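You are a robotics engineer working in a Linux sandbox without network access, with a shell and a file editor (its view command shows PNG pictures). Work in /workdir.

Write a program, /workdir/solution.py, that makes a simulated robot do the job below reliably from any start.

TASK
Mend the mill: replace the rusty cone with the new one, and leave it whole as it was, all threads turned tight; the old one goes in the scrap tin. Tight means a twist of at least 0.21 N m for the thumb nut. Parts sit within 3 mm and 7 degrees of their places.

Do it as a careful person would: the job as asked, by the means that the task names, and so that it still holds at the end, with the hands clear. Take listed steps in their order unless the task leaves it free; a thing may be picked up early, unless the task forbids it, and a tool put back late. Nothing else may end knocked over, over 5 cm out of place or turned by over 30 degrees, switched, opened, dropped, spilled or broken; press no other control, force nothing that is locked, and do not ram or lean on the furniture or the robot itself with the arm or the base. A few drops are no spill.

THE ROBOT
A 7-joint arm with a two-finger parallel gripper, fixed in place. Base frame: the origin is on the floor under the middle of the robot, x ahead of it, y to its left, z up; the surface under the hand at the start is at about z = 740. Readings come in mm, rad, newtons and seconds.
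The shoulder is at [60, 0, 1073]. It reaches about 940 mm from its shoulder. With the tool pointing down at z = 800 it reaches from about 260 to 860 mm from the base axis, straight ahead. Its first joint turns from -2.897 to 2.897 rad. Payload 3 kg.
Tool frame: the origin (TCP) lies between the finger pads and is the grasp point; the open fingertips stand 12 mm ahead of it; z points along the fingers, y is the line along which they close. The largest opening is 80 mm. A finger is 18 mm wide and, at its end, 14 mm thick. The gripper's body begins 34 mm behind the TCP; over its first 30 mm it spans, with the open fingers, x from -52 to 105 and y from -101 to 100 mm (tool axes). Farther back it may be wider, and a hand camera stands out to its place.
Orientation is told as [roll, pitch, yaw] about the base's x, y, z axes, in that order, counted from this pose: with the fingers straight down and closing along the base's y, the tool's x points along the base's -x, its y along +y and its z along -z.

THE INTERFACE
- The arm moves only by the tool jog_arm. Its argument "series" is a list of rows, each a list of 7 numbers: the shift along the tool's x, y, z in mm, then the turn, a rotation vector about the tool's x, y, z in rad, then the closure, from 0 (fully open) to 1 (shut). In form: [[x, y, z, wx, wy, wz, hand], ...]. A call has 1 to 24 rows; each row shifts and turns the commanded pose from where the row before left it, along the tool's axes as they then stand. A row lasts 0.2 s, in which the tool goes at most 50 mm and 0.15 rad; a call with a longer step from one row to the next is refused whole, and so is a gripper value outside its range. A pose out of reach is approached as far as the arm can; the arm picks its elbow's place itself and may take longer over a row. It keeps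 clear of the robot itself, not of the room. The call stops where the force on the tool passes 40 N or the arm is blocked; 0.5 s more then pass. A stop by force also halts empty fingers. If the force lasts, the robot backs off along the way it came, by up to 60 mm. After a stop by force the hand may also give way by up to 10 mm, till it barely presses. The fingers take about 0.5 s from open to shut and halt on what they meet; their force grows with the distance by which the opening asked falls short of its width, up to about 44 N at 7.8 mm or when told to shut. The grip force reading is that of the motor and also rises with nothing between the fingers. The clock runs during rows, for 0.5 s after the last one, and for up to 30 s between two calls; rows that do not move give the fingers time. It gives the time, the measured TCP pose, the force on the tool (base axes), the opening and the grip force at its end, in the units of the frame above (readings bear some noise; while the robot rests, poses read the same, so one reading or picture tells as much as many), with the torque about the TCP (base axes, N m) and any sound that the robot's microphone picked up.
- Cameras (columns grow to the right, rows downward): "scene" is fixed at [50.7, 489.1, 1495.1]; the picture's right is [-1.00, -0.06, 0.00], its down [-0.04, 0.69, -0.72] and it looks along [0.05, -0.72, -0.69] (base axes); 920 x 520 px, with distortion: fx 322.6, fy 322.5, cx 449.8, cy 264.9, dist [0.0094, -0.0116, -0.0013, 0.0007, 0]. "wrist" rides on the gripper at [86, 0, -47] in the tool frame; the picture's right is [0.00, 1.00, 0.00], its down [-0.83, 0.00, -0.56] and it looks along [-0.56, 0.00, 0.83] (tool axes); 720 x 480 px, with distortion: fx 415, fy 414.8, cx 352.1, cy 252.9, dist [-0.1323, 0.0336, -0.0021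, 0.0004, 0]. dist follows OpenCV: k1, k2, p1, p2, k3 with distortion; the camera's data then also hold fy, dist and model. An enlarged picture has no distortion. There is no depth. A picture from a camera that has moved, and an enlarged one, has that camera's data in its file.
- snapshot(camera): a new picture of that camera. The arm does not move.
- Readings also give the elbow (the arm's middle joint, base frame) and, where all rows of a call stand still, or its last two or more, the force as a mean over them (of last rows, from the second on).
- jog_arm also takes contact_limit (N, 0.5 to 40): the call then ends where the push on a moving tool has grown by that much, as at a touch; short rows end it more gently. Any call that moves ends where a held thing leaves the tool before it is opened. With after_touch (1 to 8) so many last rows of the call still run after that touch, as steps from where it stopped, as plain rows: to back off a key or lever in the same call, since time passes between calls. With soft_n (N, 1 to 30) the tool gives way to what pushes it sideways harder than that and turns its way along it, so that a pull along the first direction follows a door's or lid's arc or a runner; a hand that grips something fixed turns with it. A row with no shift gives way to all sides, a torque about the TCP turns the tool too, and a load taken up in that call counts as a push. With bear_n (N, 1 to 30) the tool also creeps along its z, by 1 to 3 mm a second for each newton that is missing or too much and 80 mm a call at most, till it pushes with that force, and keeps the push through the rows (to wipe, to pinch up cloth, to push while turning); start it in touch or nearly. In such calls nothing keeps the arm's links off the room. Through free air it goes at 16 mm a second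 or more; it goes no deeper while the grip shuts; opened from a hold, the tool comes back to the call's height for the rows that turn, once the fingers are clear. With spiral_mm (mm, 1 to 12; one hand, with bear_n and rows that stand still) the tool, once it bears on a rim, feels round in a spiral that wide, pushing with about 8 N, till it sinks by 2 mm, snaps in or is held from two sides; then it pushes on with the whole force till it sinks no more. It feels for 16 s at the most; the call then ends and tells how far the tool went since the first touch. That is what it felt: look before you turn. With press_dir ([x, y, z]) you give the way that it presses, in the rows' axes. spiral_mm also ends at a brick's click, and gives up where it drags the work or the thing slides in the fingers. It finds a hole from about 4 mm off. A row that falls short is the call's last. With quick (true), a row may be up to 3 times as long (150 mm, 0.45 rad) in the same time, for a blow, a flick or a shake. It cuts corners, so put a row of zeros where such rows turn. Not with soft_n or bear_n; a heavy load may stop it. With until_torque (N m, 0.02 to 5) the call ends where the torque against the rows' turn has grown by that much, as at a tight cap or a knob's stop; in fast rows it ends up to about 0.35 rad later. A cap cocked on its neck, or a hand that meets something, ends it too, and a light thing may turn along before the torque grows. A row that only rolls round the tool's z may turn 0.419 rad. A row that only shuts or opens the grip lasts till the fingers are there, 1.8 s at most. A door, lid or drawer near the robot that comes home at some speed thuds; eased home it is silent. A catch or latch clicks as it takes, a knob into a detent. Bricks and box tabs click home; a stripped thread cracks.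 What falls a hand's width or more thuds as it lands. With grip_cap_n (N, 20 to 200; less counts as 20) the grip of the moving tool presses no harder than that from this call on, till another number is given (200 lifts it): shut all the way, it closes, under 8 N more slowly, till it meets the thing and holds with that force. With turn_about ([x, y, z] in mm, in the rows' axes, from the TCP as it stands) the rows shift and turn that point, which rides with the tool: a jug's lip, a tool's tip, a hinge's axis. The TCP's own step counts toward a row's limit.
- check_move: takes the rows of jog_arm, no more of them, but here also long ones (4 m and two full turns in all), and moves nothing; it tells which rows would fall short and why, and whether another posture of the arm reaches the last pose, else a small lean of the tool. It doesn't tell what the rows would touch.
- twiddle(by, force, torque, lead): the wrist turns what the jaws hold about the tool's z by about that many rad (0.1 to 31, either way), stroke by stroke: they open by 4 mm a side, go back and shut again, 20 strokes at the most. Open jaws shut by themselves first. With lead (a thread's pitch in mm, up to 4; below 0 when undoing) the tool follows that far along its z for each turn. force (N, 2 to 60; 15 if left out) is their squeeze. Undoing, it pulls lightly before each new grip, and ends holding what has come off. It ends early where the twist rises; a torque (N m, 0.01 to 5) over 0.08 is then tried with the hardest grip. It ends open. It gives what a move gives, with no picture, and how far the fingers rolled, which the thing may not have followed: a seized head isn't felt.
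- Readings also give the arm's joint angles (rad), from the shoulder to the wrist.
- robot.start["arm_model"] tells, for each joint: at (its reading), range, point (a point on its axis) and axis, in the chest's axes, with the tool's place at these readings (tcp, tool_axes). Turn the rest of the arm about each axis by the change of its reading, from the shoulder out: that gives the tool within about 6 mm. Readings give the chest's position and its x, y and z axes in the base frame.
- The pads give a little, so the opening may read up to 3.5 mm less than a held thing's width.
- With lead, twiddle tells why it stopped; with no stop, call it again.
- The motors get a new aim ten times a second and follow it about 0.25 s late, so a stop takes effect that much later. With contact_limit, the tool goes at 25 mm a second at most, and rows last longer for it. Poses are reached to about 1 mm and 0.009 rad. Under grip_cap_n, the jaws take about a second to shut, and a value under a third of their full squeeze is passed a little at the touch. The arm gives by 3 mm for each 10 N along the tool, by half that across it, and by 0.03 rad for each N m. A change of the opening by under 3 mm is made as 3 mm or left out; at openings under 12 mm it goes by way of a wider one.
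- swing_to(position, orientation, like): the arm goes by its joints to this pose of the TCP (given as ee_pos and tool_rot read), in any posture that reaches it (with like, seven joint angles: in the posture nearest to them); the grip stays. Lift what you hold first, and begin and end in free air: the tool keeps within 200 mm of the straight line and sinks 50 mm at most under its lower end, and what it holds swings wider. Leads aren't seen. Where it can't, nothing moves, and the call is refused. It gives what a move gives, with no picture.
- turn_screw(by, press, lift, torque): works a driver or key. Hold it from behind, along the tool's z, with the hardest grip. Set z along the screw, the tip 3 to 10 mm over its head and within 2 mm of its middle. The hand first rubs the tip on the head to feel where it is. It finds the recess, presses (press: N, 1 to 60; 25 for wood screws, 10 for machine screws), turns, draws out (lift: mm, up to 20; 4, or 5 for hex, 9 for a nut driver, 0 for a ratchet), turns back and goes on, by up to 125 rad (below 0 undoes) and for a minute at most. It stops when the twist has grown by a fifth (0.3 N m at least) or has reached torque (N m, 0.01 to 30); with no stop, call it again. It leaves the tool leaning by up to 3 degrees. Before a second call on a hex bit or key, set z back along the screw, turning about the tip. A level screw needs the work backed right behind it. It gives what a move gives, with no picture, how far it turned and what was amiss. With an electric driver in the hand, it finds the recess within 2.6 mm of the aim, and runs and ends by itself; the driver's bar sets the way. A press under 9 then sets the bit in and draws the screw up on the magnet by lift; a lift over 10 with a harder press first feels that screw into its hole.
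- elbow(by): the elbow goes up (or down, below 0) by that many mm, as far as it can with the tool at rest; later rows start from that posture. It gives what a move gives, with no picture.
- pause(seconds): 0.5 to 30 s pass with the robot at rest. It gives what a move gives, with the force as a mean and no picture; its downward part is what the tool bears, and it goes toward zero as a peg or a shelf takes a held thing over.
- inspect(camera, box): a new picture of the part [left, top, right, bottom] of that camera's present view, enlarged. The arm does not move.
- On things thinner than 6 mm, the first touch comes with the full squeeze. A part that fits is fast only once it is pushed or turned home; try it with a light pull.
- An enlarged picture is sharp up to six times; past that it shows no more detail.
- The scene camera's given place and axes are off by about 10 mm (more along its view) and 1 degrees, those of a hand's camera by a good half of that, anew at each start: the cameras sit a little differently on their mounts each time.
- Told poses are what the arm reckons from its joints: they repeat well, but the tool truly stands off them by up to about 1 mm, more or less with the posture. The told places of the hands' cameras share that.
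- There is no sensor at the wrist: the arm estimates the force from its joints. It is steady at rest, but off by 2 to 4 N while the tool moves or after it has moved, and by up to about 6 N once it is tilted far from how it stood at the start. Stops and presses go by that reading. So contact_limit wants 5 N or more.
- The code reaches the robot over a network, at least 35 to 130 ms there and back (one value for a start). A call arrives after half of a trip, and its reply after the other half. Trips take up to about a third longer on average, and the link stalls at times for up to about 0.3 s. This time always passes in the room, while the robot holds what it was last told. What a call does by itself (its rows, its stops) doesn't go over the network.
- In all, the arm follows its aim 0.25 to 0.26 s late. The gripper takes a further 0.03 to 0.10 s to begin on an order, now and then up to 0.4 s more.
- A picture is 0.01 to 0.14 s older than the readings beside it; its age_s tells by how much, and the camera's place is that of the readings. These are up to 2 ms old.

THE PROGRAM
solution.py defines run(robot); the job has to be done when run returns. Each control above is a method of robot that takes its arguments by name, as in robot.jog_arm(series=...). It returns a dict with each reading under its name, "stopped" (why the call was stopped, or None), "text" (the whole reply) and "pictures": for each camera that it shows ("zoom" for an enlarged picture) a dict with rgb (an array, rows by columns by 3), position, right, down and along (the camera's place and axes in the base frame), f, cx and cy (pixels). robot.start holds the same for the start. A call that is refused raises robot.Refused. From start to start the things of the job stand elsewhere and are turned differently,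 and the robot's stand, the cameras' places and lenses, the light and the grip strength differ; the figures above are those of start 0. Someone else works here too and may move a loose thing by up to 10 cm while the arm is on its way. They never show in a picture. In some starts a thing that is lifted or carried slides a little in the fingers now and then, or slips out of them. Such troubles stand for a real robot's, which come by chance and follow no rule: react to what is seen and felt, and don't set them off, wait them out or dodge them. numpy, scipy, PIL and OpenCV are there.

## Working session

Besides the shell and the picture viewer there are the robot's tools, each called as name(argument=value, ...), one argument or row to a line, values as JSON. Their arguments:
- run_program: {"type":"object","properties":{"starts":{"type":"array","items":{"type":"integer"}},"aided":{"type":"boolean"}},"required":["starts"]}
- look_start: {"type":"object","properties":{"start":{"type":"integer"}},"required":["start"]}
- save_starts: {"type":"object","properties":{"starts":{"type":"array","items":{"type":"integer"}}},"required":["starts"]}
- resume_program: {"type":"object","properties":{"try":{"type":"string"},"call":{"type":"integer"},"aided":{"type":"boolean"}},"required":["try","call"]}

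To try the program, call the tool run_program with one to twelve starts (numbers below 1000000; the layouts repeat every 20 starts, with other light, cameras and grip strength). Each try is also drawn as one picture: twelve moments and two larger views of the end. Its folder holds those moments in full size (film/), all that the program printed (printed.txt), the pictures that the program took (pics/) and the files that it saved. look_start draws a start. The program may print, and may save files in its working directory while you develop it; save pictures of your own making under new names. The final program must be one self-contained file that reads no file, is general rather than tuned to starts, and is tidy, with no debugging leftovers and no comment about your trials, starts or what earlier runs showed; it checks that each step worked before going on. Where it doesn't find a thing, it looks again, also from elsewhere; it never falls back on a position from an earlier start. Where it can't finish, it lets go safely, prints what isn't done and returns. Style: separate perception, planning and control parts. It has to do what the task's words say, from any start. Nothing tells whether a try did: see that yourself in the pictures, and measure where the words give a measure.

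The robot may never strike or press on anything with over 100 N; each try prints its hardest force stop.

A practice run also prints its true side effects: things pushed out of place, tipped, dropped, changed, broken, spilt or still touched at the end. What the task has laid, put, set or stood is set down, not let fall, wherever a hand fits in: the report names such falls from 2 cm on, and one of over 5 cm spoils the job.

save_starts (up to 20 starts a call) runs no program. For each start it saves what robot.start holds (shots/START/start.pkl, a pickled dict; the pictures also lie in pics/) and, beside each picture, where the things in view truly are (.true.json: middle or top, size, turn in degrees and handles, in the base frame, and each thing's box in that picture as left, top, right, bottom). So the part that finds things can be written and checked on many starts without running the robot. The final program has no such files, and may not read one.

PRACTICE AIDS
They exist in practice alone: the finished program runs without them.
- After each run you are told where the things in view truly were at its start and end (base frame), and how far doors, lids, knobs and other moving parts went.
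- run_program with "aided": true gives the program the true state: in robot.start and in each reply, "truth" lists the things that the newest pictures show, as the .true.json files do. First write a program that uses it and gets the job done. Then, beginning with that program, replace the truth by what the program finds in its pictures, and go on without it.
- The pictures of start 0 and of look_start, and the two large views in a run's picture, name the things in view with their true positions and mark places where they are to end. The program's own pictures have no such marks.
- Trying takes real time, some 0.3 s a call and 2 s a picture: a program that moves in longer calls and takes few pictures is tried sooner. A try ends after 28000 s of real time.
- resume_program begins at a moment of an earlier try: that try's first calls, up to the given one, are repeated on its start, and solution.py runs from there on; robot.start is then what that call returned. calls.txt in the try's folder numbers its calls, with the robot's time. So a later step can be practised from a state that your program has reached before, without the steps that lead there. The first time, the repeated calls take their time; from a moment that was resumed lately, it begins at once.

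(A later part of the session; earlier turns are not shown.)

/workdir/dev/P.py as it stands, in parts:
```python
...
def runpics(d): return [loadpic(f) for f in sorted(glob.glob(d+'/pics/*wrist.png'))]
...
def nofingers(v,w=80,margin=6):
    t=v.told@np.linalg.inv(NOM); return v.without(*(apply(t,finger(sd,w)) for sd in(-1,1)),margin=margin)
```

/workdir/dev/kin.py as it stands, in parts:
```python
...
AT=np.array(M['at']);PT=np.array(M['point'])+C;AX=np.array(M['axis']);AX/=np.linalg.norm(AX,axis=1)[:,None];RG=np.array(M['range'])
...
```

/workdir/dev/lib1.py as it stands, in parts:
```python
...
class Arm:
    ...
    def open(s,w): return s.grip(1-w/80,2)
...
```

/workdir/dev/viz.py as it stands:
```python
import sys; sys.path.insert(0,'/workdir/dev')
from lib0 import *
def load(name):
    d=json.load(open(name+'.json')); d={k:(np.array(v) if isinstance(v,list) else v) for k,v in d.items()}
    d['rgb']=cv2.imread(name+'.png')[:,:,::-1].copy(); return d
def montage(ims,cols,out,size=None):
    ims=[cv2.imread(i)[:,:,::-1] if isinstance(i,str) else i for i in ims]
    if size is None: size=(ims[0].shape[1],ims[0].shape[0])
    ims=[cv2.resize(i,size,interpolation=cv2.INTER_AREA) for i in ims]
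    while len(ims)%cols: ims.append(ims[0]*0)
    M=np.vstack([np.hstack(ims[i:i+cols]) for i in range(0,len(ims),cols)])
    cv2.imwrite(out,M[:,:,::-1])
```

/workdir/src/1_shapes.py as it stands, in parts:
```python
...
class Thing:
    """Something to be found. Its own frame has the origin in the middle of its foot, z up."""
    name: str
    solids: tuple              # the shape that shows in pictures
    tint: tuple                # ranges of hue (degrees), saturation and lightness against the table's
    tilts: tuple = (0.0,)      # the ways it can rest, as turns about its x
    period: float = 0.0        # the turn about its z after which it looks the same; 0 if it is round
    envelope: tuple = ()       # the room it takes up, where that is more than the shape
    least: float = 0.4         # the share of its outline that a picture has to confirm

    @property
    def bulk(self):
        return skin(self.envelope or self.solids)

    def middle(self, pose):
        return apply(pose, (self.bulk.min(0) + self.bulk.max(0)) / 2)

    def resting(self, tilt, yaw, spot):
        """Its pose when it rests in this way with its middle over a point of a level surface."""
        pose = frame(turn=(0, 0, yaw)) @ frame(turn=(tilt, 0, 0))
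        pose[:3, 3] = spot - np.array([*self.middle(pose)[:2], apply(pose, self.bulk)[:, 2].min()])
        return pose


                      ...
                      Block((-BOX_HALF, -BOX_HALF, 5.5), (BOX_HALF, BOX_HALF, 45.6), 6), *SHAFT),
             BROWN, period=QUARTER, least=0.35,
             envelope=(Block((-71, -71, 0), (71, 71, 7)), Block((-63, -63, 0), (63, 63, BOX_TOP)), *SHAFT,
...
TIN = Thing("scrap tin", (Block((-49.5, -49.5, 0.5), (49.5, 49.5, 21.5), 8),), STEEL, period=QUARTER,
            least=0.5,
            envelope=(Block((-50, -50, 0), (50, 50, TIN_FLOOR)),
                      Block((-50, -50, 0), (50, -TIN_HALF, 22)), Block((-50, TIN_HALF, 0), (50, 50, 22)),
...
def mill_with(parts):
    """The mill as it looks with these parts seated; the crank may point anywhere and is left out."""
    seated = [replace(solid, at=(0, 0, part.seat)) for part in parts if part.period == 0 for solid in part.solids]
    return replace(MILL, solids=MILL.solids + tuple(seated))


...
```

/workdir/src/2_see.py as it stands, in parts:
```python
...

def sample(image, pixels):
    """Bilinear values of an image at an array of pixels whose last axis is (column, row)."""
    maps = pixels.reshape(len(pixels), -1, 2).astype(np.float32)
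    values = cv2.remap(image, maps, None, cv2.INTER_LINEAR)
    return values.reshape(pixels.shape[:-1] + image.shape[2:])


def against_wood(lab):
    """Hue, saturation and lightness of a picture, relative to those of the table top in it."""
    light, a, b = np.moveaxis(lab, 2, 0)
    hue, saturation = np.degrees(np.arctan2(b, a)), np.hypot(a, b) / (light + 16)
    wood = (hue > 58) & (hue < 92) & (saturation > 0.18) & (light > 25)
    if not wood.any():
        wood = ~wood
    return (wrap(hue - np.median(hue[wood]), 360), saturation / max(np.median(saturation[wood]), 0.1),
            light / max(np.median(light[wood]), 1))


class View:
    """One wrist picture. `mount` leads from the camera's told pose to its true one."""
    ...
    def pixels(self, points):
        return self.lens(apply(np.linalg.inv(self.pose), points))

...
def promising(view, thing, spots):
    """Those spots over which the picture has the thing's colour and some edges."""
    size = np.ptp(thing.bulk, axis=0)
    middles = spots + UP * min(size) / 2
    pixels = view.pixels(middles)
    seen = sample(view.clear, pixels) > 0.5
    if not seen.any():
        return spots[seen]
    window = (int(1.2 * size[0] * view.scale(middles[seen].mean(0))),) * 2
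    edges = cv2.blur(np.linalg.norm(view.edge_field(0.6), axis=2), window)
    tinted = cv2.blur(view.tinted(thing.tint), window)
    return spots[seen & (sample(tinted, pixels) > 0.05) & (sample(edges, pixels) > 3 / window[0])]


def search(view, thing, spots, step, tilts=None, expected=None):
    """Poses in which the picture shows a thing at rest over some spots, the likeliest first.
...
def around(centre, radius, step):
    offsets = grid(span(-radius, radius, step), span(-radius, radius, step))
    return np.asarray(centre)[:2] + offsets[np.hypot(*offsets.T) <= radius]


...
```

```bash
cd /workdir; cat dev/lib1.py; cat dev/e2.py
```

```text
import numpy as np, cv2, time, json
from scipy.spatial.transform import Rotation as Rot
R0=np.diag([-1.,1.,-1.])
def rot_of(rpy): return Rot.from_euler('xyz',rpy).as_matrix()@R0
def rpy_of(R): return Rot.from_matrix(R@R0).as_euler('xyz')
def down(yaw=0,pitch=0,roll=0): return rot_of([roll,pitch,yaw])
def tilted(az,th,roll=0):
    return Rot.from_euler('z',az).as_matrix()@Rot.from_euler('x',roll).as_matrix()@Rot.from_euler('y',-th).as_matrix()@down(np.pi)
def V(*a): return np.array(a,float)
class Arm:
    def __init__(s,robot):
        s.r=robot; s.take(robot.start); s.sync(); s.hand=1-s.last['width']/80 if s.last['gripper_force']<5 else 1.0
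        s.hand=float(np.clip(s.hand,0,1))
    def sync(s): s.cp=s.p.copy(); s.ca=s.a.copy()
    def take(s,rep):
        if 'ee_pos' in rep:
            s.last=rep; s.p=np.array(rep['ee_pos'],float); s.R=rot_of(rep['tool_rot'])
            s.a=np.array(rep['tool_rot'],float); s.q=np.array(rep['joint angles'])
            y=np.arctan2(s.p[1],s.p[0]-60)-s.q[6]
            s.a[2]+=2*np.pi*np.round((y-s.a[2])/(2*np.pi))
        return rep
    def log(s,tag,rep=None):
        r=rep or s.last
        print(tag,'t',r.get('time'),r.get('ee_pos'),r.get('tool_rot'),'F',r.get('wrist_force'),'w',r.get('width'),'g',r.get('gripper_force'),(r.get('stopped') or '')[:110])
        ex=[l for l in r['text'].split('\n') if not l.startswith(('time','ee_pos','tool_rot','wrist_force','ft_torque','width','gripper_force','joint','elbow','chest','mean force','stopped','stops so'))]
        if ex: print('      ',ex)
    def move(s,p,a=None,step=45,rstep=0.14,hand=None,still=0,**kw):
        a=s.ca if a is None else np.array(a,float); p=np.array(p,float)
        if hand is not None: s.hand=hand
        n=int(max(1,np.ceil(np.linalg.norm(p-s.cp)/step),np.ceil(np.linalg.norm(a-s.ca)/rstep)))
        rows=[]
        for i in range(n):
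            A=rot_of(s.ca+(a-s.ca)*i/n); B=rot_of(s.ca+(a-s.ca)*(i+1)/n)
            rows.append([float(x) for x in list(A.T@(p-s.cp)/n)+list(Rot.from_matrix(A.T@B).as_rotvec())+[s.hand]])
        rows+=[[0,0,0,0,0,0,s.hand]]*still
        for i in range(0,len(rows),24):
            rep=s.take(s.r.jog_arm(series=rows[i:i+24],**kw))
            if rep['stopped']: break
        s.cp,s.ca=p,a
        if rep['stopped'] or 'bear_n' in kw or 'soft_n' in kw: s.sync()
        return rep
    def go(s,p,a=None,**kw):
        if a is not None and abs(a[2]-s.ca[2])>1.6 and abs(a[1])+abs(s.ca[1])>0.3:
            m=(s.cp+p)/2; s.go(m,[0,0,s.ca[2]]); s.go(m,[0,0,a[2]])
        rep=s.move(p,a,still=1,**kw)
        if rep['stopped']: s.log('STOP'); raise RuntimeError('stop')
        e=s.cp-s.p; er=np.linalg.norm(s.ca-s.a)
        if np.linalg.norm(e)>4 or er>0.05: s.log('SHORT'); print(s.q); raise RuntimeError('short')
        if np.linalg.norm(e)>0.9 or er>0.008:
            pass
            p,a=s.cp,s.ca; s.sync(); rep=s.move(p,a,still=1)
        return rep
    def grip(s,h,n=1,**kw):
        s.hand=float(h)
        return s.take(s.r.jog_arm(series=[[0,0,0,0,0,0,float(h)]]*n,**kw))
    def open(s,w): return s.grip(1-w/80,2)
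    def snap(s,name=None):
        rep=s.r.snapshot(camera='wrist'); pic=rep['pictures']['wrist']; pic['tcp']=s.p; pic['R']=s.R
        if name: save(name,pic)
        s.truth=rep.get('truth',[])
        return pic
    def zoom(s,name,P,half,cam='scene'):
        base=s.r.start['pictures'].get(cam) if cam=='scene' else None
        if base is None: base=s.r.snapshot(camera=cam)['pictures'][cam]
        c=project(base,P)[0]; h=half*base['f']/((P-base['position'])@base['along'])
        H,W=base['rgb'].shape[:2]
        rep=s.r.inspect(camera=cam,box=[int(max(0,c[0]-h)),int(max(0,c[1]-h)),int(min(W,c[0]+h)),int(min(H,c[1]+h))])
        pic=rep['pictures']['zoom']; pic['tcp']=s.p; pic['R']=s.R; save(name,pic); return pic
    def tr(s,*names):
        T=s.r.snapshot(camera='scene').get('truth',[])+s.r.snapshot(camera='wrist').get('truth',[])
        seen=set()
        for t in T:
            if 'centre' in t and any(n in t['name'] for n in names) and t['name'] not in seen:
                seen.add(t['name']); print('     TRUE',t['name'],t['centre'],t['size'],'yaw',t['yaw'],'tilt',t['tilt'],t['foot_top_z'])
def save(name,pic):
    cv2.imwrite(name+'.png',pic['rgb'][:,:,::-1])
    json.dump({k:(v.tolist() if hasattr(v,'tolist') else v) for k,v in pic.items() if k!='rgb'},open(name+'.json','w'))
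def project(pic,P):
    P=np.atleast_2d(P)-pic['position']
    x=P@pic['right']; y=P@pic['down']; z=P@pic['along']
    x=x/z;y=y/z
    d=pic.get('dist')
    if d is not None:
        k1,k2,p1,p2,k3=d; r2=x*x+y*y; k=1+k1*r2+k2*r2*r2+k3*r2**3
        x,y=x*k+2*p1*x*y+p2*(r2+2*x*x), y*k+p1*(r2+2*y*y)+2*p2*x*y
    return np.stack([pic['f']*x+pic['cx'],pic.get('fy',pic['f'])*y+pic['cy']],1)
H=np.pi/2; TH=np.radians(42)
def lean(yaw,th,uy=0):
    R=Rot.from_euler('z',yaw).as_matrix()@Rot.from_euler('x',uy).as_matrix()@down(0,th)
    r=rpy_of(R); r[2]+=2*np.pi*np.round((yaw-r[2])/(2*np.pi)); return r
def tcp_for(P,A): return P-rot_of(A)[:,2]*3
class Spy(Arm):
    held=None; known={}; rel=None; tag=''
    def take(s,rep):
        Arm.take(s,rep); s.note(rep); return rep
    def note(s,rep):
        for t in rep.get('truth',[]):
            if 'centre' not in t or t['name'] in('pin cap','swivel cover'): continue
            n=t['name']; c=V(*t['centre'])
            if n==s.held:
                rel=s.R.T@(c-s.p)
                if s.rel is not None and (np.linalg.norm(rel-s.rel[0])>1.9 or abs(t['tilt']-s.rel[1])>2):
                    print('  SLIDE',n,s.tag,'t',s.last['time'],(rel-s.rel[0]).round(1),'world',(s.R@(rel-s.rel[0])).round(1),'tilt',s.rel[1],t['tilt'],'tcp',s.p,'w',s.last['width'],s.last['stopped'] or ''); s.rel=(rel,t['tilt'])
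                if s.rel is None: s.rel=(rel,t['tilt'])
            elif n in s.known and np.linalg.norm(c-s.known[n][0])>4 and not(n=='hopper lid' and s.held=='seed hopper') and n!='thumb nut':
                print('  MOVED',n,s.tag,'t',s.last['time'],s.known[n][0],c,'tilt',t['tilt'],'tcp',s.p)
            s.known[n]=(c,t['tilt'],t['yaw'])
    def see(s):
        s.note(s.r.snapshot(camera='wrist'))
class Lost(Exception): pass
def pick(a,n,xy,z,A,w,cap,loose=True):
    a.tag='pick'
    for k in range(4):
        G=tcp_for(V(*xy,z),A)
        a.go([*a.cp[:2],max(a.cp[2],1000 if not loose or k==0 else 900)]); a.go([*G[:2],a.cp[2]],A,hand=1-w/80); a.go([*G[:2],max(G[2]+30,850 if not loose else 0)]); a.see()
        if not loose: break
        c,tilt,yaw=a.known[n]
        if n=='mill crank': c=c-31*V(np.cos(np.radians(yaw)),np.sin(np.radians(yaw)),0)
        if tilt>10: raise Lost(n)
        if np.linalg.norm(c[:2]-xy)<3: break
        xy=c[:2]
    a.move(G,step=4,contact_limit=8); a.see()
    a.grip(1,2,grip_cap_n=cap); a.held=n; a.rel=None; a.note(a.last); a.tag='lift'
    print('grip',n,a.last['time'],a.last['width'],a.last['gripper_force'])
    a.move(G+[0,0,20],step=5); 
def carry(a,top,xy,A):
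    a.go([*a.cp[:2],top],step=20); a.see(); a.tag='carry'; a.go([*xy,top],A,step=30); a.see()
def lower(a,G,w,mid=None):
    a.tag='lower'
    if mid is None: a.go(G+[0,0,12],step=25)
    else:
        a.go([*G[:2],mid+6],step=15); a.move([*G[:2],mid-8],step=1.5,contact_limit=6)
        if a.last['stopped']: a.log('ENTER'); raise Lost('enter')
        a.move(G+[0,0,25],step=5,contact_limit=8)
    a.see(); a.move(G-[0,0,6],step=1.5,contact_limit=6)
    print('   set',a.held,round(a.p[2]-G[2],1),'' if a.last['stopped'] else 'NO TOUCH')
    a.held=None; a.open(w); a.go(a.cp+[0,0,60],step=20)
def run(robot):
    a=Spy(robot)
    try: job(a,robot)
    except Exception as e:
        print('ENDED',repr(e),a.held,a.last['text'][-300:]); a.take(robot.pause(seconds=3)); a.note(robot.snapshot(camera='scene')); a.see(); print(a.known.get(a.held))
def job(a,robot):
    a.go([480,150,1080],[0,0,0]); a.see()
    M=a.known['mill housing'][0]*[1,1,0]; az=np.arctan2(M[1],M[0]-60)
    a.go([M[0]-100,M[1]+100,1080],[0,0,0]); a.see()
    a.go(M+[0,0,1000],[0,0,az+0.8],hand=0.4); a.go(M+[0,0,924.5],step=10)
    for i in range(6):
        a.take(robot.twiddle(by=-31,lead=-1.25,force=20,torque=0.6)); a.sync()
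        if a.last['gripper_force']>5: a.hand=1; break
    a.held='thumb nut'; a.rel=None; a.see(); a.tag='lift'
    S={'thumb nut':(M[0]-140,M[1]+90),'mill crank':(M[0]-260,M[1]+70),'seed hopper':(M[0]-190,M[1]-390),'feed worm':(M[0]-190,M[1]-280),'mill housing':(M[0]-190,M[1]-170),'grinding ring':(M[0]-190,M[1]-55)}
    carry(a,975,S['thumb nut'],[0,0,H]); lower(a,V(*S['thumb nut'],753),50)
    A=[0,0,-H+0.1]
    pick(a,'mill crank',M[:2],909,A,44,30,False); carry(a,975,S['mill crank'],A); lower(a,V(*S['mill crank'],754),44)
    A0=lean(az+H,TH); P=(('seed hopper',875,51,76),('feed worm',860,43,40),('mill housing',841,53,56),('grinding ring',826,33,72))
    for n,zc,foot,w in P:
        pick(a,n,M[:2],zc,A0,w,30,False); carry(a,945+foot,S[n],lean(H,TH)); lower(a,tcp_for(V(*S[n],740+foot),lean(H,TH)),w)
    A1=lean(az+H,TH,0.1)
    pick(a,'rusty cone',M[:2],809,A1,56,30,False); T=a.known['scrap tin'][0]; At=lean(np.arctan2(T[1],T[0]-60)+2.6,TH)
    carry(a,965,T[:2],At); T=a.known['scrap tin'][0]; G=tcp_for(V(*T[:2],760),At); a.go([*G[:2],900]); lower(a,G,52)
    c=a.known['cone'][0]; a.go([*a.cp[:2],1000]); a.go(M+[-50,0,1000],[0,0,H])
    pick(a,'cone',c[:2],751,[0,0,0],56,30); S['cone']=(M[0]-190,M[1]+45-0); S['cone']=(M[0]-150,M[1]+200)
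    carry(a,980,S['cone'],[0,0,H]); lower(a,V(*S['cone'],754),56)
    for n,zc,foot,w in (('cone',809,16,56),)+P[::-1]:
        pick(a,n,a.known[n][0][:2],740+foot,lean(H,TH),w,30); G=tcp_for(M+[0,0,zc],A0); carry(a,945+foot,G[:2],A0)
        if n=='cone':
            a.go([*G[:2],923+foot+8],step=15); a.move([*G[:2],923+foot-8],step=1.5,contact_limit=6)
            if a.last['stopped']: a.log('ENTER'); raise Lost('enter')
            a.move([*G[:2],835],step=5,contact_limit=8); G=tcp_for(M+[0,0,zc],A1); a.move([*G[:2],833],A1,rstep=0.02); lower(a,G,w)
        else: lower(a,G,w,mid=923+foot+2-(50 if n=='seed hopper' else 0))
    c,tilt,yaw=a.known['mill crank']; c=c-31*V(np.cos(np.radians(yaw)),np.sin(np.radians(yaw)),0)
    a.go([*a.cp[:2],1000]); a.go([M[0]-100,M[1],1000],[0,0,0])
    pick(a,'mill crank',c[:2],751,A,44,30); carry(a,975,M[:2],[0,0,A[2]+0.07]); lower(a,M+[0,0,912],44,mid=937)
    pick(a,'thumb nut',a.known['thumb nut'][0][:2],751,[0,0,2.6],52,30); carry(a,975,M[:2],[0,0,2.6]); a.go(M+[0,0,942],step=8); a.move(M+[0,0,925],step=1,contact_limit=5); a.log('touch'); a.held=None
    for i in range(6):
        a.take(robot.twiddle(by=31,lead=1.25,force=20,torque=0.33)); a.log('tw'); a.sync()
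        if a.last['stopped']: break
    a.go(M+[0,0,990],step=10); a.see(); print('DONE',a.known['mill crank'],a.known['thumb nut'])
```

```bash
cd /workdir; cat dev/P.py; cat dev/s1.py; cat dev/e4.py; cat dev/kin.py; cat dev/m.py
```

```text
import sys,glob,json,time,os
os.environ['OPENBLAS_NUM_THREADS']='1'
sys.path.insert(0,'/workdir/dev')
for f in sorted(glob.glob('/workdir/src/[0-9]*.py')): exec(compile(open(f).read(),f,'exec'))
np.set_printoptions(precision=2,suppress=True,linewidth=200)
def loadpic(f):
    d=json.load(open(f[:-4]+'.json')); d['rgb']=cv2.imread(f)[:,:,::-1].copy(); return d
def runpics(d): return [loadpic(f) for f in sorted(glob.glob(d+'/pics/*wrist.png'))]
def draw(view,bodies,z=2,crop=None,size=None):
    im=cv2.resize(view.rgb,None,fx=z,fy=z,interpolation=cv2.INTER_CUBIC); allp=[]
    im[cv2.resize(view.clear,None,fx=z,fy=z)<0.5]//=2
    for solids,pose in bodies:
        _,px,n=image_edges(view,solids,np.linalg.inv(view.pose)@pose,4.0); allp.append(px)
        for p in px: cv2.circle(im,tuple(((p+0.5)*z*8-4).round().astype(int)),7,(0,255,255),-1,cv2.LINE_AA,3)
    if crop is not None:
        p=allp[0]; c=(p.min(0)+p.max(0))/2*z; h=int((np.ptp(p,axis=0).max()/2+crop)*z)
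        im=cv2.getRectSubPix(im,(2*h,2*h),tuple(map(float,c)))
    return cv2.resize(im,size,interpolation=cv2.INTER_AREA) if size else im
def show(ims,cols,out='/workdir/v/a.png'):
    ims=list(ims)
    while len(ims)%cols: ims.append(ims[0]*0)
    cv2.imwrite(out,np.vstack([np.hstack(ims[i:i+cols]) for i in range(0,len(ims),cols)])[:,:,::-1])
NOM=np.eye(4); NOM[:3,:3]=Rotation.from_matrix(np.array([[0,1,0],[-0.827,0,-0.5625],[-0.5625,0,0.827]]).T).as_matrix(); NOM[:3,3]=(85.8,0,-47.3)
def nofingers(v,w=80,margin=6):
    t=v.told@np.linalg.inv(NOM); return v.without(*(apply(t,finger(sd,w)) for sd in(-1,1)),margin=margin)
from P import *
import pickle
ims=[]
for s in range(10):
    run=f'../runs/022_start{s}'; T=json.load(open(run+'/truth.json')); tr=lambda n:np.array(T[n]['centre'][:2])
    mount=np.eye(4); raw=[View(p,mount) for p in runpics(run)[1:]]; t=time.time()
    v=nofingers(raw[0],margin=30); pts=around((620,100),520,6)
    f=search(v,mill_with(STACK),np.column_stack([pts,np.full(len(pts),740.)]),6); t1=time.time()
    mill=calibrate([nofingers(v,margin=30) for v in raw[3:]],f[0]); t2=time.time()
    sc=Scene(mill); vs=[nofingers(v) for v in raw]
    print(s,f[0][:2,3]-tr('mill housing'),mill[:3,3]-[*tr('mill housing'),740],[round(float(support(v,mill_with(STACK).solids,mill)[0]),2) for v in vs[3:]],round(t1-t,1),round(t2-t1,1))
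    sc.confirm(vs[4],CRANK); c=sc.poses[CRANK]; print('   crank',np.degrees(heading(c[:,0])).round(1),c[2,3].round(1),np.degrees(c[2,0]).round(1))
    for v in vs: sc.add_to_map(v)
    sc.clear_map_under(MILL)
    for th,n in((TIN,'scrap tin'),(NEW_CONE,'cone')):
        out=[];t=time.time()
        for v in vs:
            f=sc.sight(v,th,mill[:3,3],480,(0.0,))
            out.append('-' if not f else '%.0f/%.2f/%.0f'%(np.linalg.norm(f[0][:2,3]-tr(n)),support(v,th.solids,f[0])[0],evidence(v,th,f[0])))
            if f and np.linalg.norm(f[0][:2,3]-tr(n))<4: best=f[0]
        print('  ',n,*out,round(time.time()-t,1)); sc.put(th,best); sc.clear_map_under(th)
    h=np.maximum(sc.clutter(),sc.tops(sc.poses)); ims.append(np.dstack([np.clip(h*1.2+(h>0)*50,0,255)]*3).astype(np.uint8)[60:540,60:560]); pickle.dump((sc.poses[MILL],sc.poses[TIN],sc.poses[NEW_CONE],sc.poses[CRANK],sc.bare,mount),open(f'sc{s}.pkl','wb'))
show(ims,4)
def vp(T,yaw,lean,dist):
    R=down(yaw,lean); al=V(-0.56,0,0.83)+0.10*V(0.83,0,0.56); al/=np.linalg.norm(al)
    return T-R@(V(86,0,-47)+dist*al),[0,lean,yaw]
def run(robot):
    a=Arm(robot); truth={}
    def shot():
        a.snap()
        for t in a.truth:
            if 'centre' in t: truth[t['name']+(str(round(t['centre'][0])) if 'pin' in t['name'] or 'book' in t['name'] or 'cover' in t['name'] else '')]=t
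    a.go([430,150,1100],[0,0,0]); shot()
    M=V(*truth['mill housing']['centre'])*[1,1,0]; az=np.arctan2(M[1],M[0]-60)
    for dx,dy in ((-220,-170),(-220,170)):
        a.go(*vp(M+[dx,dy,740],az,0,450)); shot()
    for dy,le,d in ((-1.4,0,350),(-1.57,0.733,300),(0,0,350),(1.4,0,350),(1.57,0.733,300),(2.9,0.733,300)):
        try: a.go(*vp(M+[0,0,820],az+dy,le,d))
        except RuntimeError: a.sync()
        print(a.p,a.a,a.q); shot()
    json.dump(truth,open('truth.json','w'))
import sys; sys.path.insert(0,'/workdir/dev')
from lib0 import *
import pickle
st=pickle.load(open('/workdir/shots/0/start.pkl','rb'))
M=st['arm_model']; C=np.array(st['chest position'])
AT=np.array(M['at']);PT=np.array(M['point'])+C;AX=np.array(M['axis']);AX/=np.linalg.norm(AX,axis=1)[:,None];RG=np.array(M['range'])
def fk(q):
    R=np.eye(3);t=np.zeros(3);pts=[];axs=[]
    for i in range(7):
        p=R@PT[i]+t;a=R@AX[i];pts.append(p);axs.append(a)
        Q=Rot.from_rotvec(a*(q[i]-AT[i])).as_matrix()
        R=Q@R;t=Q@(t-p)+p
    return R@(np.array(M['tcp'])+C)+t,R@np.array(M['tool_axes']).T,np.array(pts),np.array(axs)
def ik(p,R,q0):
    q=np.array(q0,float)
    for it in range(200):
        P,Q,pts,axs=fk(q)
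        e=np.r_[(p-P)/300,Rot.from_matrix(R@Q.T).as_rotvec()]
        J=np.vstack([np.cross(axs,P-pts).T/300,axs.T])
        if np.abs(e).max()<1e-4 and it>20: break
        Ji=J.T@np.linalg.inv(J@J.T+1e-3*np.eye(6))
        n=np.zeros(7);n[2]=-q[2]*0.2
        dq=Ji@e+(np.eye(7)-Ji@J)@n*(it<100)
        q=np.clip(q+dq*min(1,0.2/np.abs(dq).max()),RG[:,0],RG[:,1])
    return q,np.abs(e).max()
def tilted(az,th,roll=0):
    return Rot.from_euler('z',az).as_matrix()@Rot.from_euler('x',roll).as_matrix()@Rot.from_euler('y',-th).as_matrix()@down(np.pi)
if __name__=='__main__':
    np.set_printoptions(precision=2,suppress=True)
    print(RG)
    for p in ([660,75,805],[660,325,805],[710,125,805],[660,75,980],[660,325,980],[826,128,755],[780,230,755],[592,115,755],[560,0,755],[520,0,755],[480,0,755],[440,0,755],[480,0,900],[520,0,950]):
        az=np.arctan2(p[1],p[0]-60)
        q,e=ik(np.array(p),tilted(az,np.radians(42)),[az,0.2,0,2,0,0.3,-3.1])
        print(p,q,round(e,4))
import sys
from viz import *
out=sys.argv[1]; cols=int(sys.argv[2]); w=int(sys.argv[3]); fs=sys.argv[4:]
im=cv2.imread(fs[0]); montage(fs,cols,out,(w,int(w*im.shape[0]/im.shape[1])))
```

View /workdir/start0/pics/000_wrist.png

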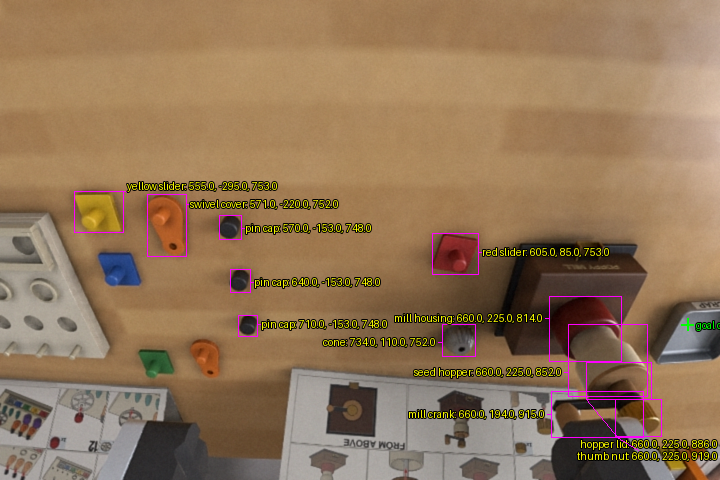

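View /workdir/start0/pics/000_scene.png

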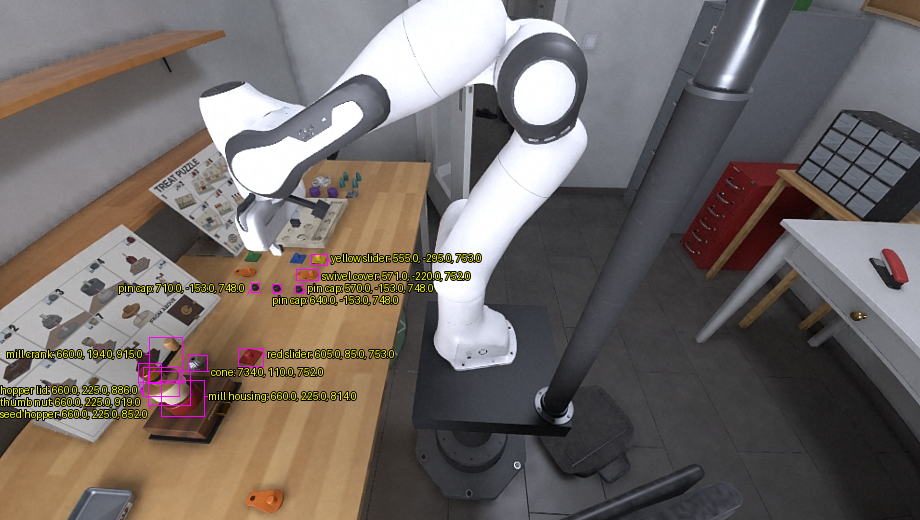

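```bash
cd /workdir; cat tab.py; python3 tab.py | cut -c1-220 | head -30; ls runs/018_start0 runs/010_start0 runs/008_start0 runs/016_start0 | tr '\n' ' ' | cut -c1-2500
```

```text
import json,pickle
for s in range(20):
    d=pickle.load(open(f'shots/{s}/start.pkl','rb'))
    T={}
    for c in ('scene','wrist'):
        for t in json.load(open(f'shots/{s}/pics/000_{c}.true.json'))['things']:
            T[(t['name'],tuple(t.get('centre',t.get('top'))))]=t
    print('---',s,d['ee_pos'],d['tool_rot'],d['chest position'],'scene',d['pictures']['scene']['position'], d['pictures']['wrist']['f'], d['pictures']['wrist']['rgb'].shape)
    for (n,c),t in T.items():
        if n in('pin cap',): continue
        print('    ',n,c,t['size'],t['yaw'])
--- 0 [435.4, -21.7, 1074.4] [0.0, 0.0, 0.0] [-0.1, -0.0, 1073.0] scene [  50.7  489.1 1495.1] 415.0 (480, 720, 3)
     cone (734.0, 110.0, 752.0) [40.0, 40.0, 24.0] 167.0
     mill housing (660.0, 225.0, 814.0) [63.0, 63.0, 52.0] -90.0
     seed hopper (660.0, 225.0, 852.0) [59.0, 59.0, 56.0] -90.0
     hopper lid (660.0, 225.0, 886.0) [59.0, 59.0, 24.0] -90.0
     mill crank (660.0, 194.0, 915.0) [86.0, 24.0, 34.0] -90.0
     thumb nut (660.0, 225.0, 919.0) [30.0, 30.0, 18.0] -90.0
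     scrap tin (727.0, 442.0, 744.0) [94.0, 94.0] -88.0
     red slider (605.0, 85.0, 753.0) [40.0, 44.0, 26.0] -100.0
     swivel cover (571.0, -220.0, 752.0) [38.0, 71.0, 24.0] -90.0
     yellow slider (555.0, -295.0, 753.0) [40.0, 44.0, 26.0] -90.0
--- 1 [316.0, 368.5, 1163.4] [0.0, 0.0, 0.0] [-0.0, -0.0, 1073.1] scene [ 393.9 -634.6 1494.1] 415.0 (480, 720, 3)
     cone (783.0, 230.0, 752.0) [40.0, 40.0, 24.0] 35.0
     mill housing (660.0, 225.0, 814.0) [63.0, 63.0, 52.0] -90.0
     seed hopper (660.0, 225.0, 852.0) [59.0, 59.0, 56.0] -90.0
     hopper lid (660.0, 225.0, 886.0) [59.0, 59.0, 24.0] -90.0
     mill crank (660.0, 194.0, 915.0) [86.0, 24.0, 34.0] -90.0
     thumb nut (660.0, 225.0, 919.0) [30.0, 30.0, 18.0] -90.0
     scrap tin (669.0, 493.0, 744.0) [94.0, 94.0] -83.0
     swivel cover (425.0, 385.0, 752.0) [38.0, 71.0, 24.0] -92.0
--- 2 [273.1, 436.5, 1128.7] [0.0, 0.0, 0.0] [-0.1, -0.1, 1073.3] scene [ 391.9 -490.  1337.5] 415.0 (480, 720, 3)
     cone (592.0, 115.0, 752.0) [40.0, 40.0, 24.0] 105.0
     mill housing (660.0, 325.0, 814.0) [63.0, 63.0, 52.0] -90.0
     seed hopper (660.0, 325.0, 852.0) [59.0, 59.0, 56.0] -90.0
     hopper lid (660.0, 325.0, 886.0) [59.0, 59.0, 24.0] -90.0
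     mill crank (660.0, 294.0, 915.0) [86.0, 24.0, 34.0] -90.0
     thumb nut (660.0, 325.0, 919.0) [30.0, 30.0, 18.0] -90.0
     scrap tin (663.0, 483.0, 744.0) [94.0, 94.0] -100.0
     swivel cover (425.0, 485.0, 752.0) [38.0, 71.0, 24.0] -92.0
--- 3 [333.0, 423.8, 1094.4] [0.0, 0.0, 0.0] [0.1, -0.0, 1073.3] scene [ 400.1 -637.4 1497.3] 415.0 (480, 720, 3)
runs/008_start0: c0z.json c0z.png c1.json c1.png c2.json c2.png calls.txt film film.png pics printed.txt solution.py  runs/010_start0: calls.txt cone0.json cone0.png cone1.json cone1.png film film.png hop0.json hop0.png hop1.json hop1.png hop2.json hop2.png hous0.json hous0.png hous1.json hous1.png hous2.json hous2.png pics printed.txt ring0.json ring0.png ring1.json ring1.png ring2.json ring2.png solution.py worm0.json worm0.png worm1.json worm1.png worm2.json worm2.png  runs/016_start0: calls.txt end.json end.png film film.png k0.json k0.png k1.json k1.png k2.json k2.png n1.json n1.png n2.json n2.png pics printed.txt solution.py  runs/018_start0: calls.txt cone0.json cone0.png cone0z.json cone0z.png cone1.json cone1.png cone1z.json cone1z.png cone2.json cone2.png cone2z.json cone2z.png crank0.json crank0.png crank0z.json crank0z.png crank1.json crank1.png crank1z.json crank1z.png crank2.json crank2.png crank2z.json crank2z.png film film.png hop0.json hop0.png hop0z.json hop0z.png hop1.json hop1.png hop1z.json hop1z.png hop2.json hop2.png hop2z.json hop2z.png hous0.json hous0.png hous0z.json hous0z.png hous1.json hous1.png hous1z.json hous1z.png hous2.json hous2.png hous2z.json hous2z.png nut0.json nut0.png nut0z.json nut0z.png nut1.json nut1.png nut1z.json nut1z.png nut2.json nut2.png nut2z.json nut2z.png pics printed.txt ring0.json ring0.png ring0z.json ring0z.png ring1.json ring1.png ring1z.json ring1z.png ring2.json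 ring2.png ring2z.json ring2z.png rusty0.json rusty0.png rusty0z.json rusty0z.png rusty1.json rusty1.png rusty1z.json rusty1z.png rusty2.json rusty2.png rusty2z.json rusty2z.png shaft0.json shaft0.png shaft0z.json shaft0z.png shaft1.json shaft1.png shaft1z.json shaft1z.png shaft2.json shaft2.png shaft2z.json shaft2z.png solution.py tin0.json tin0.png tin0z.json tin0z.png tin1.json tin1.png tin1z.json tin1z.png tin2.json tin2.png tin2z.json tin2z.png worm0.json worm0.png worm0z.json worm0z.png worm1.json worm1.png worm1z.json worm1z.png worm2.json worm2.png worm2z.json worm2z.png 
```

```bash
cd /workdir; python3 - <<'E'
s=open('src/2_see.py').read()
old=s[s.index('def sample('):s.index('def against_wood')]
new='''def sample(image, pixels):
    """Bilinear values of an image at an array of pixels whose last axis is (column, row)."""
    count = pixels.size // 2
    maps = np.resize(pixels.astype(np.float32), (count // 256 + 1, 256, 2))
    values = cv2.remap(image, maps, None, cv2.INTER_LINEAR).reshape(-1, *image.shape[2:])
    return values[:count].reshape(pixels.shape[:-1] + image.shape[2:])


'''
open('src/2_see.py','w').write(s.replace(old,new))
E
cd dev; cat > s2.py <<'E'
from P import *
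import cProfile,pstats
run='../runs/022_start0'
mount=np.eye(4); raw=[View(p,mount) for p in runpics(run)[1:]]
v=nofingers(raw[0],margin=30); pts=around((620,100),520,6)
spots=np.column_stack([pts,np.full(len(pts),740.)])
print(len(spots),len(promising(v,mill_with(STACK),spots)))
cProfile.run('f=search(v,mill_with(STACK),spots,6)','/tmp/p')
pstats.Stats('/tmp/p').sort_stats('cumtime').print_stats(14)
E
python3 s2.py | cut -c1-150 | tail -24
```

```text
Tue Dec 29 08:48:12 2026    /tmp/p

         5911538 function calls in 20.956 seconds

   Ordered by: cumulative time
   List reduced from 216 to 14 due to restriction <14>

   ncalls  tottime  percall  cumtime  percall filename:lineno(function)
        1    0.000    0.000   20.956   20.956 {built-in method builtins.exec}
        1    0.000    0.000   20.956   20.956 <string>:1(<module>)
        1    0.013    0.013   20.955   20.955 /workdir/src/2_see.py:206(search)
     1003    0.399    0.000   19.578    0.020 /workdir/src/2_see.py:132(sweep)
     1033    0.035    0.000   16.468    0.016 /workdir/src/2_see.py:107(image_edges)
     1033    0.679    0.001   16.158    0.016 /workdir/src/1_shapes.py:85(outline)
    10330    5.553    0.001    8.462    0.001 /workdir/src/1_shapes.py:12(inside)
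    13429    0.028    0.000    4.352    0.000 /workdir/src/1_shapes.py:87(<genexpr>)
    10330    0.837    0.000    3.791    0.000 /workdir/src/1_shapes.py:24(edges)
    27891    2.532    0.000    2.532    0.000 {built-in method numpy._core._multiarray_umath.interp}
    24885    2.522    0.000    2.522    0.000 {method 'reduce' of 'numpy.ufunc' objects}
     2066    1.099    0.001    2.048    0.001 /workdir/src/1_shapes.py:66(inside)
     1010    0.008    0.000    1.661    0.002 /workdir/src/2_see.py:57(pixels)
```

```bash
cd /workdir; python3 - <<'E'
s=open('src/1_shapes.py').read()
s=s.replace('''    least: float = 0.4         # the share of its outline that a picture has to confirm
''','''    least: float = 0.4         # the share of its outline that a picture has to confirm
    cover: float = 0.05        # the share of the picture round it that has to have its tint
''')
s=s.replace("BROWN, period=QUARTER, least=0.35,","BROWN, period=QUARTER, least=0.35, cover=0.2,")
s=s.replace("            least=0.5,\n","            least=0.5, cover=0.2,\n")
open('src/1_shapes.py','w').write(s)
s=open('src/2_see.py').read()
s=s.replace("(sample(tinted, pixels) > 0.05)","(sample(tinted, pixels) > thing.cover)")
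open('src/2_see.py','w').write(s)
E
cd dev; time python3 s1.py
```

```text
0 [3.46 6.29] [ 0.4  -0.25  0.22] [0.72, 0.63, 0.67, 0.59, 0.82, 0.71] 5.4 1.6
   crank -89.8 902.2 -0.9
   scrap tin 1/0.73/51 1/0.83/50 2/0.82/62 2/0.87/52 1/0.77/64 0/0.75/66 3/0.79/68 26/0.55/35 2/0.81/82 7.6
   cone 1/0.70/53 1/0.60/40 2/0.70/47 208/0.29/12 1/0.40/31 1/0.61/55 1/0.46/39 1/0.62/61 228/0.29/9 3.6
1 [ 2.3  -5.39] [-0.16 -0.12  0.18] [0.74, 0.64, 0.69, 0.67, 0.82, 0.7] 3.7 1.6
   crank -89.3 901.1 -0.5
   scrap tin 2/0.78/58 - 1/0.82/62 286/0.51/31 366/0.50/24 1/0.78/66 3/0.81/64 - 2/0.76/72 6.5
   cone 386/0.27/10 0/0.47/27 237/0.26/6 1/0.68/62 1/0.51/44 365/0.29/12 0/0.60/50 1/0.51/43 1/0.58/50 3.1
2 [ 0.76 -1.  ] [-0.82  0.46 -0.25] [0.68, 0.62, 0.63, 0.6, 0.78, 0.66] 3.7 1.8
   crank -89.2 899.5 -0.0
   scrap tin 2/0.80/60 1/0.81/43 1/0.72/52 2/0.89/80 3/0.82/87 2/0.79/74 4/0.53/32 2/0.85/78 3/0.79/85 7.1
   cone 1/0.58/48 1/0.63/48 216/0.31/7 1/0.65/51 196/0.39/15 1/0.57/25 359/0.26/12 0/0.62/53 1/0.54/28 3.2
3 [11.9  -6.62] [ 0.14  0.02 -0.25] [0.76, 0.66, 0.7, 0.72, 0.83, 0.73] 3.9 1.5
   crank -90.2 898.5 -0.3
   scrap tin 1/0.86/70 - 3/0.87/68 - 2/0.81/54 1/0.79/71 1/0.74/61 - 2/0.84/87 7.8
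   cone 1/0.70/48 3/0.70/47 2/0.68/43 0/0.70/52 - 1/0.70/57 451/0.27/12 - 1/0.67/59 3.3
4 [-1.08 -1.73] [ 0.24 -0.55  0.58] [0.74, 0.67, 0.68, 0.67, 0.81, 0.71] 4.0 1.5
   crank -90.2 898.9 -0.1
   scrap tin 2/0.78/60 550/0.59/25 3/0.84/61 - 1/0.69/39 1/0.79/68 1/0.69/51 274/0.69/65 2/0.87/74 7.3
   cone 2/0.71/52 1/0.65/43 1/0.68/44 339/0.35/12 1/0.36/26 1/0.59/52 1/0.49/26 0/0.60/54 1/0.33/20 3.3
5 [1.14 1.85] [ 0.84 -0.01 -0.09] [0.72, 0.62, 0.67, 0.63, 0.81, 0.69] 4.2 1.5
   crank -90.2 898.8 -0.5
   scrap tin 7/0.73/47 507/0.65/27 6/0.86/57 4/0.87/89 2/0.79/77 5/0.75/59 4/0.75/63 4/0.84/90 198/0.61/52 8.8
   cone 1/0.70/55 2/0.60/40 2/0.72/49 231/0.27/10 0/0.36/27 0/0.61/55 177/0.28/17 1/0.59/54 1/0.38/27 4.1
6 [0.81 9.28] [-0.53 -0.4   0.15] [0.68, 0.61, 0.62, 0.6, 0.77, 0.66] 4.4 1.6
   crank -89.9 898.7 -0.9
   scrap tin 4/0.76/55 3/0.79/50 2/0.83/66 2/0.85/72 1/0.79/85 2/0.75/67 2/0.79/61 2/0.83/90 1/0.78/83 7.5
   cone 1/0.67/47 1/0.67/44 1/0.72/28 0/0.69/54 3/0.36/17 1/0.62/51 - 0/0.55/30 0/0.60/53 3.6
7 [-3.14 -2.6 ] [-0.21 -0.05 -0.26] [0.75, 0.65, 0.69, 0.7, 0.79, 0.69] 4.1 1.6
   crank -89.7 901.7 -1.0
   scrap tin 1/0.76/58 558/0.70/21 3/0.87/68 0/0.86/49 3/0.80/80 0/0.78/72 2/0.56/38 2/0.88/91 1/0.76/78 8.1
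   cone 1/0.74/52 1/0.71/50 3/0.70/46 174/0.33/16 3/0.42/16 1/0.67/58 370/0.28/14 2/0.46/21 0/0.65/57 4.9
8 [-0.35 -5.48] [-0.15  0.12 -0.4 ] [0.74, 0.64, 0.7, 0.65, 0.82, 0.71] 5.2 1.5
   crank -89.8 898.7 -0.1
   scrap tin 1/0.79/59 - 2/0.86/68 197/0.52/33 1/0.80/64 1/0.86/64 1/0.77/62 279/0.52/37 1/0.82/84 8.1
   cone 0/0.71/56 0/0.63/42 0/0.68/46 1/0.53/41 0/0.46/38 1/0.58/48 0/0.46/39 320/0.30/14 0/0.58/51 3.5
9 [-3.42  0.92] [0.3  0.95 0.37] [0.7, 0.58, 0.64, 0.57, 0.78, 0.67] 4.0 1.5
   crank -89.7 904.8 -2.0
   scrap tin 3/0.77/59 - 2/0.80/64 - 2/0.67/39 1/0.81/62 2/0.77/62 2/0.79/55 3/0.80/68 7.2
   cone 1/0.71/55 2/0.69/48 589/0.48/8 2/0.71/51 521/0.46/14 1/0.63/53 302/0.26/15 - 1/0.61/53 3.2
real	3m3.675s
user	3m3.513s
sys	0m0.804s
```

```bash
cd /workdir/dev; python3 -c "
from kin import *
np.set_printoptions(precision=3,suppress=True)
print(RG); print(AT)
"; cat ../runs/022_start0/printed.txt | cut -c1-200; head -5 ../runs/022_start0/calls.txt; cat ../runs/019_start8/printed.txt | cut -c1-250 | head -20; ls ../runs/019_start8
```

```text
[[-2.862  2.862]
 [-1.728  1.728]
 [-2.862  2.862]
 [ 0.105  3.037]
 [-2.862  2.862]
 [-0.576  3.124]
 [-3.648  2.077]]
[-0.032 -0.536 -0.024  2.59  -0.013  1.087 -0.046]
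[ 620.1  294.3 1081.1] [ 0.    -0.004 -1.038] [ 0.082  0.276  0.45   1.71  -0.131  1.185  1.607]
[ 696.9  128.6 1019.3] [ 0.002  0.731 -1.206] [-0.353  0.546  0.459  1.562  0.476  1.342  1.108]
[ 585.9  197.7 1080.9] [-0.002  0.002  0.36 ] [-0.223  0.042  0.592  2.    -0.028  1.108  0.019]
[ 674.9  146.1 1081.1] [0.000e+00 1.000e-03 1.759e+00] [-0.361  0.309  0.674  1.712 -0.206  1.194 -1.393]
[ 623.8  322.2 1018.3] [0.002 0.731 1.927] [ 0.276  0.578  0.564  1.522 -0.932  1.576 -0.887]
[ 557.1  213.7 1019.2] [-0.004       0.728       3.25718531] [-0.161 -0.082  0.447  2.475 -1.299  0.087 -1.693]
1 1.6 s jog_arm
2 2.5 s jog_arm
3 2.6 s snapshot
4 4.1 s jog_arm
5 5.1 s jog_arm
  SLIDE thumb nut carry t 195.5 [-89.   63.8 217.2] world [-104.2  -31.  -217.6] tilt 1 179 tcp [587.9 271.3 975. ] w 0.0 stopped in row 10: the held thing left the tool; the commanded pose is now the measured one
STOP t 195.5 [587.9, 271.3, 975.0] [-0.004, 0.002, 2.813] F [0.2, -0.7, 0.1] w 0.0 g 29.0 stopped in row 10: the held thing left the tool; the commanded pose is now the measured one
       ['heard: thud, thud']
ENDED RuntimeError('stop') thumb nut ow: [222.1, 25.1, 1355.0]
joints allow a turn about the tool's z of: [4.363, -1.92]
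chest position: [0.1, -0.1, 1072.9]
chest axes: [[1.0, 0.0, -0.0001], [0.0, 1.0, 0.0], [0.0001, 0.0, 1.0]]
heard: thud, thud
stopped in row 10: the held thing left the tool; the commanded pose is now the measured one
(array([483., 240., 750.]), 179, -164.0)
calls.txt
film
film.png
pics
printed.txt
solution.py
```

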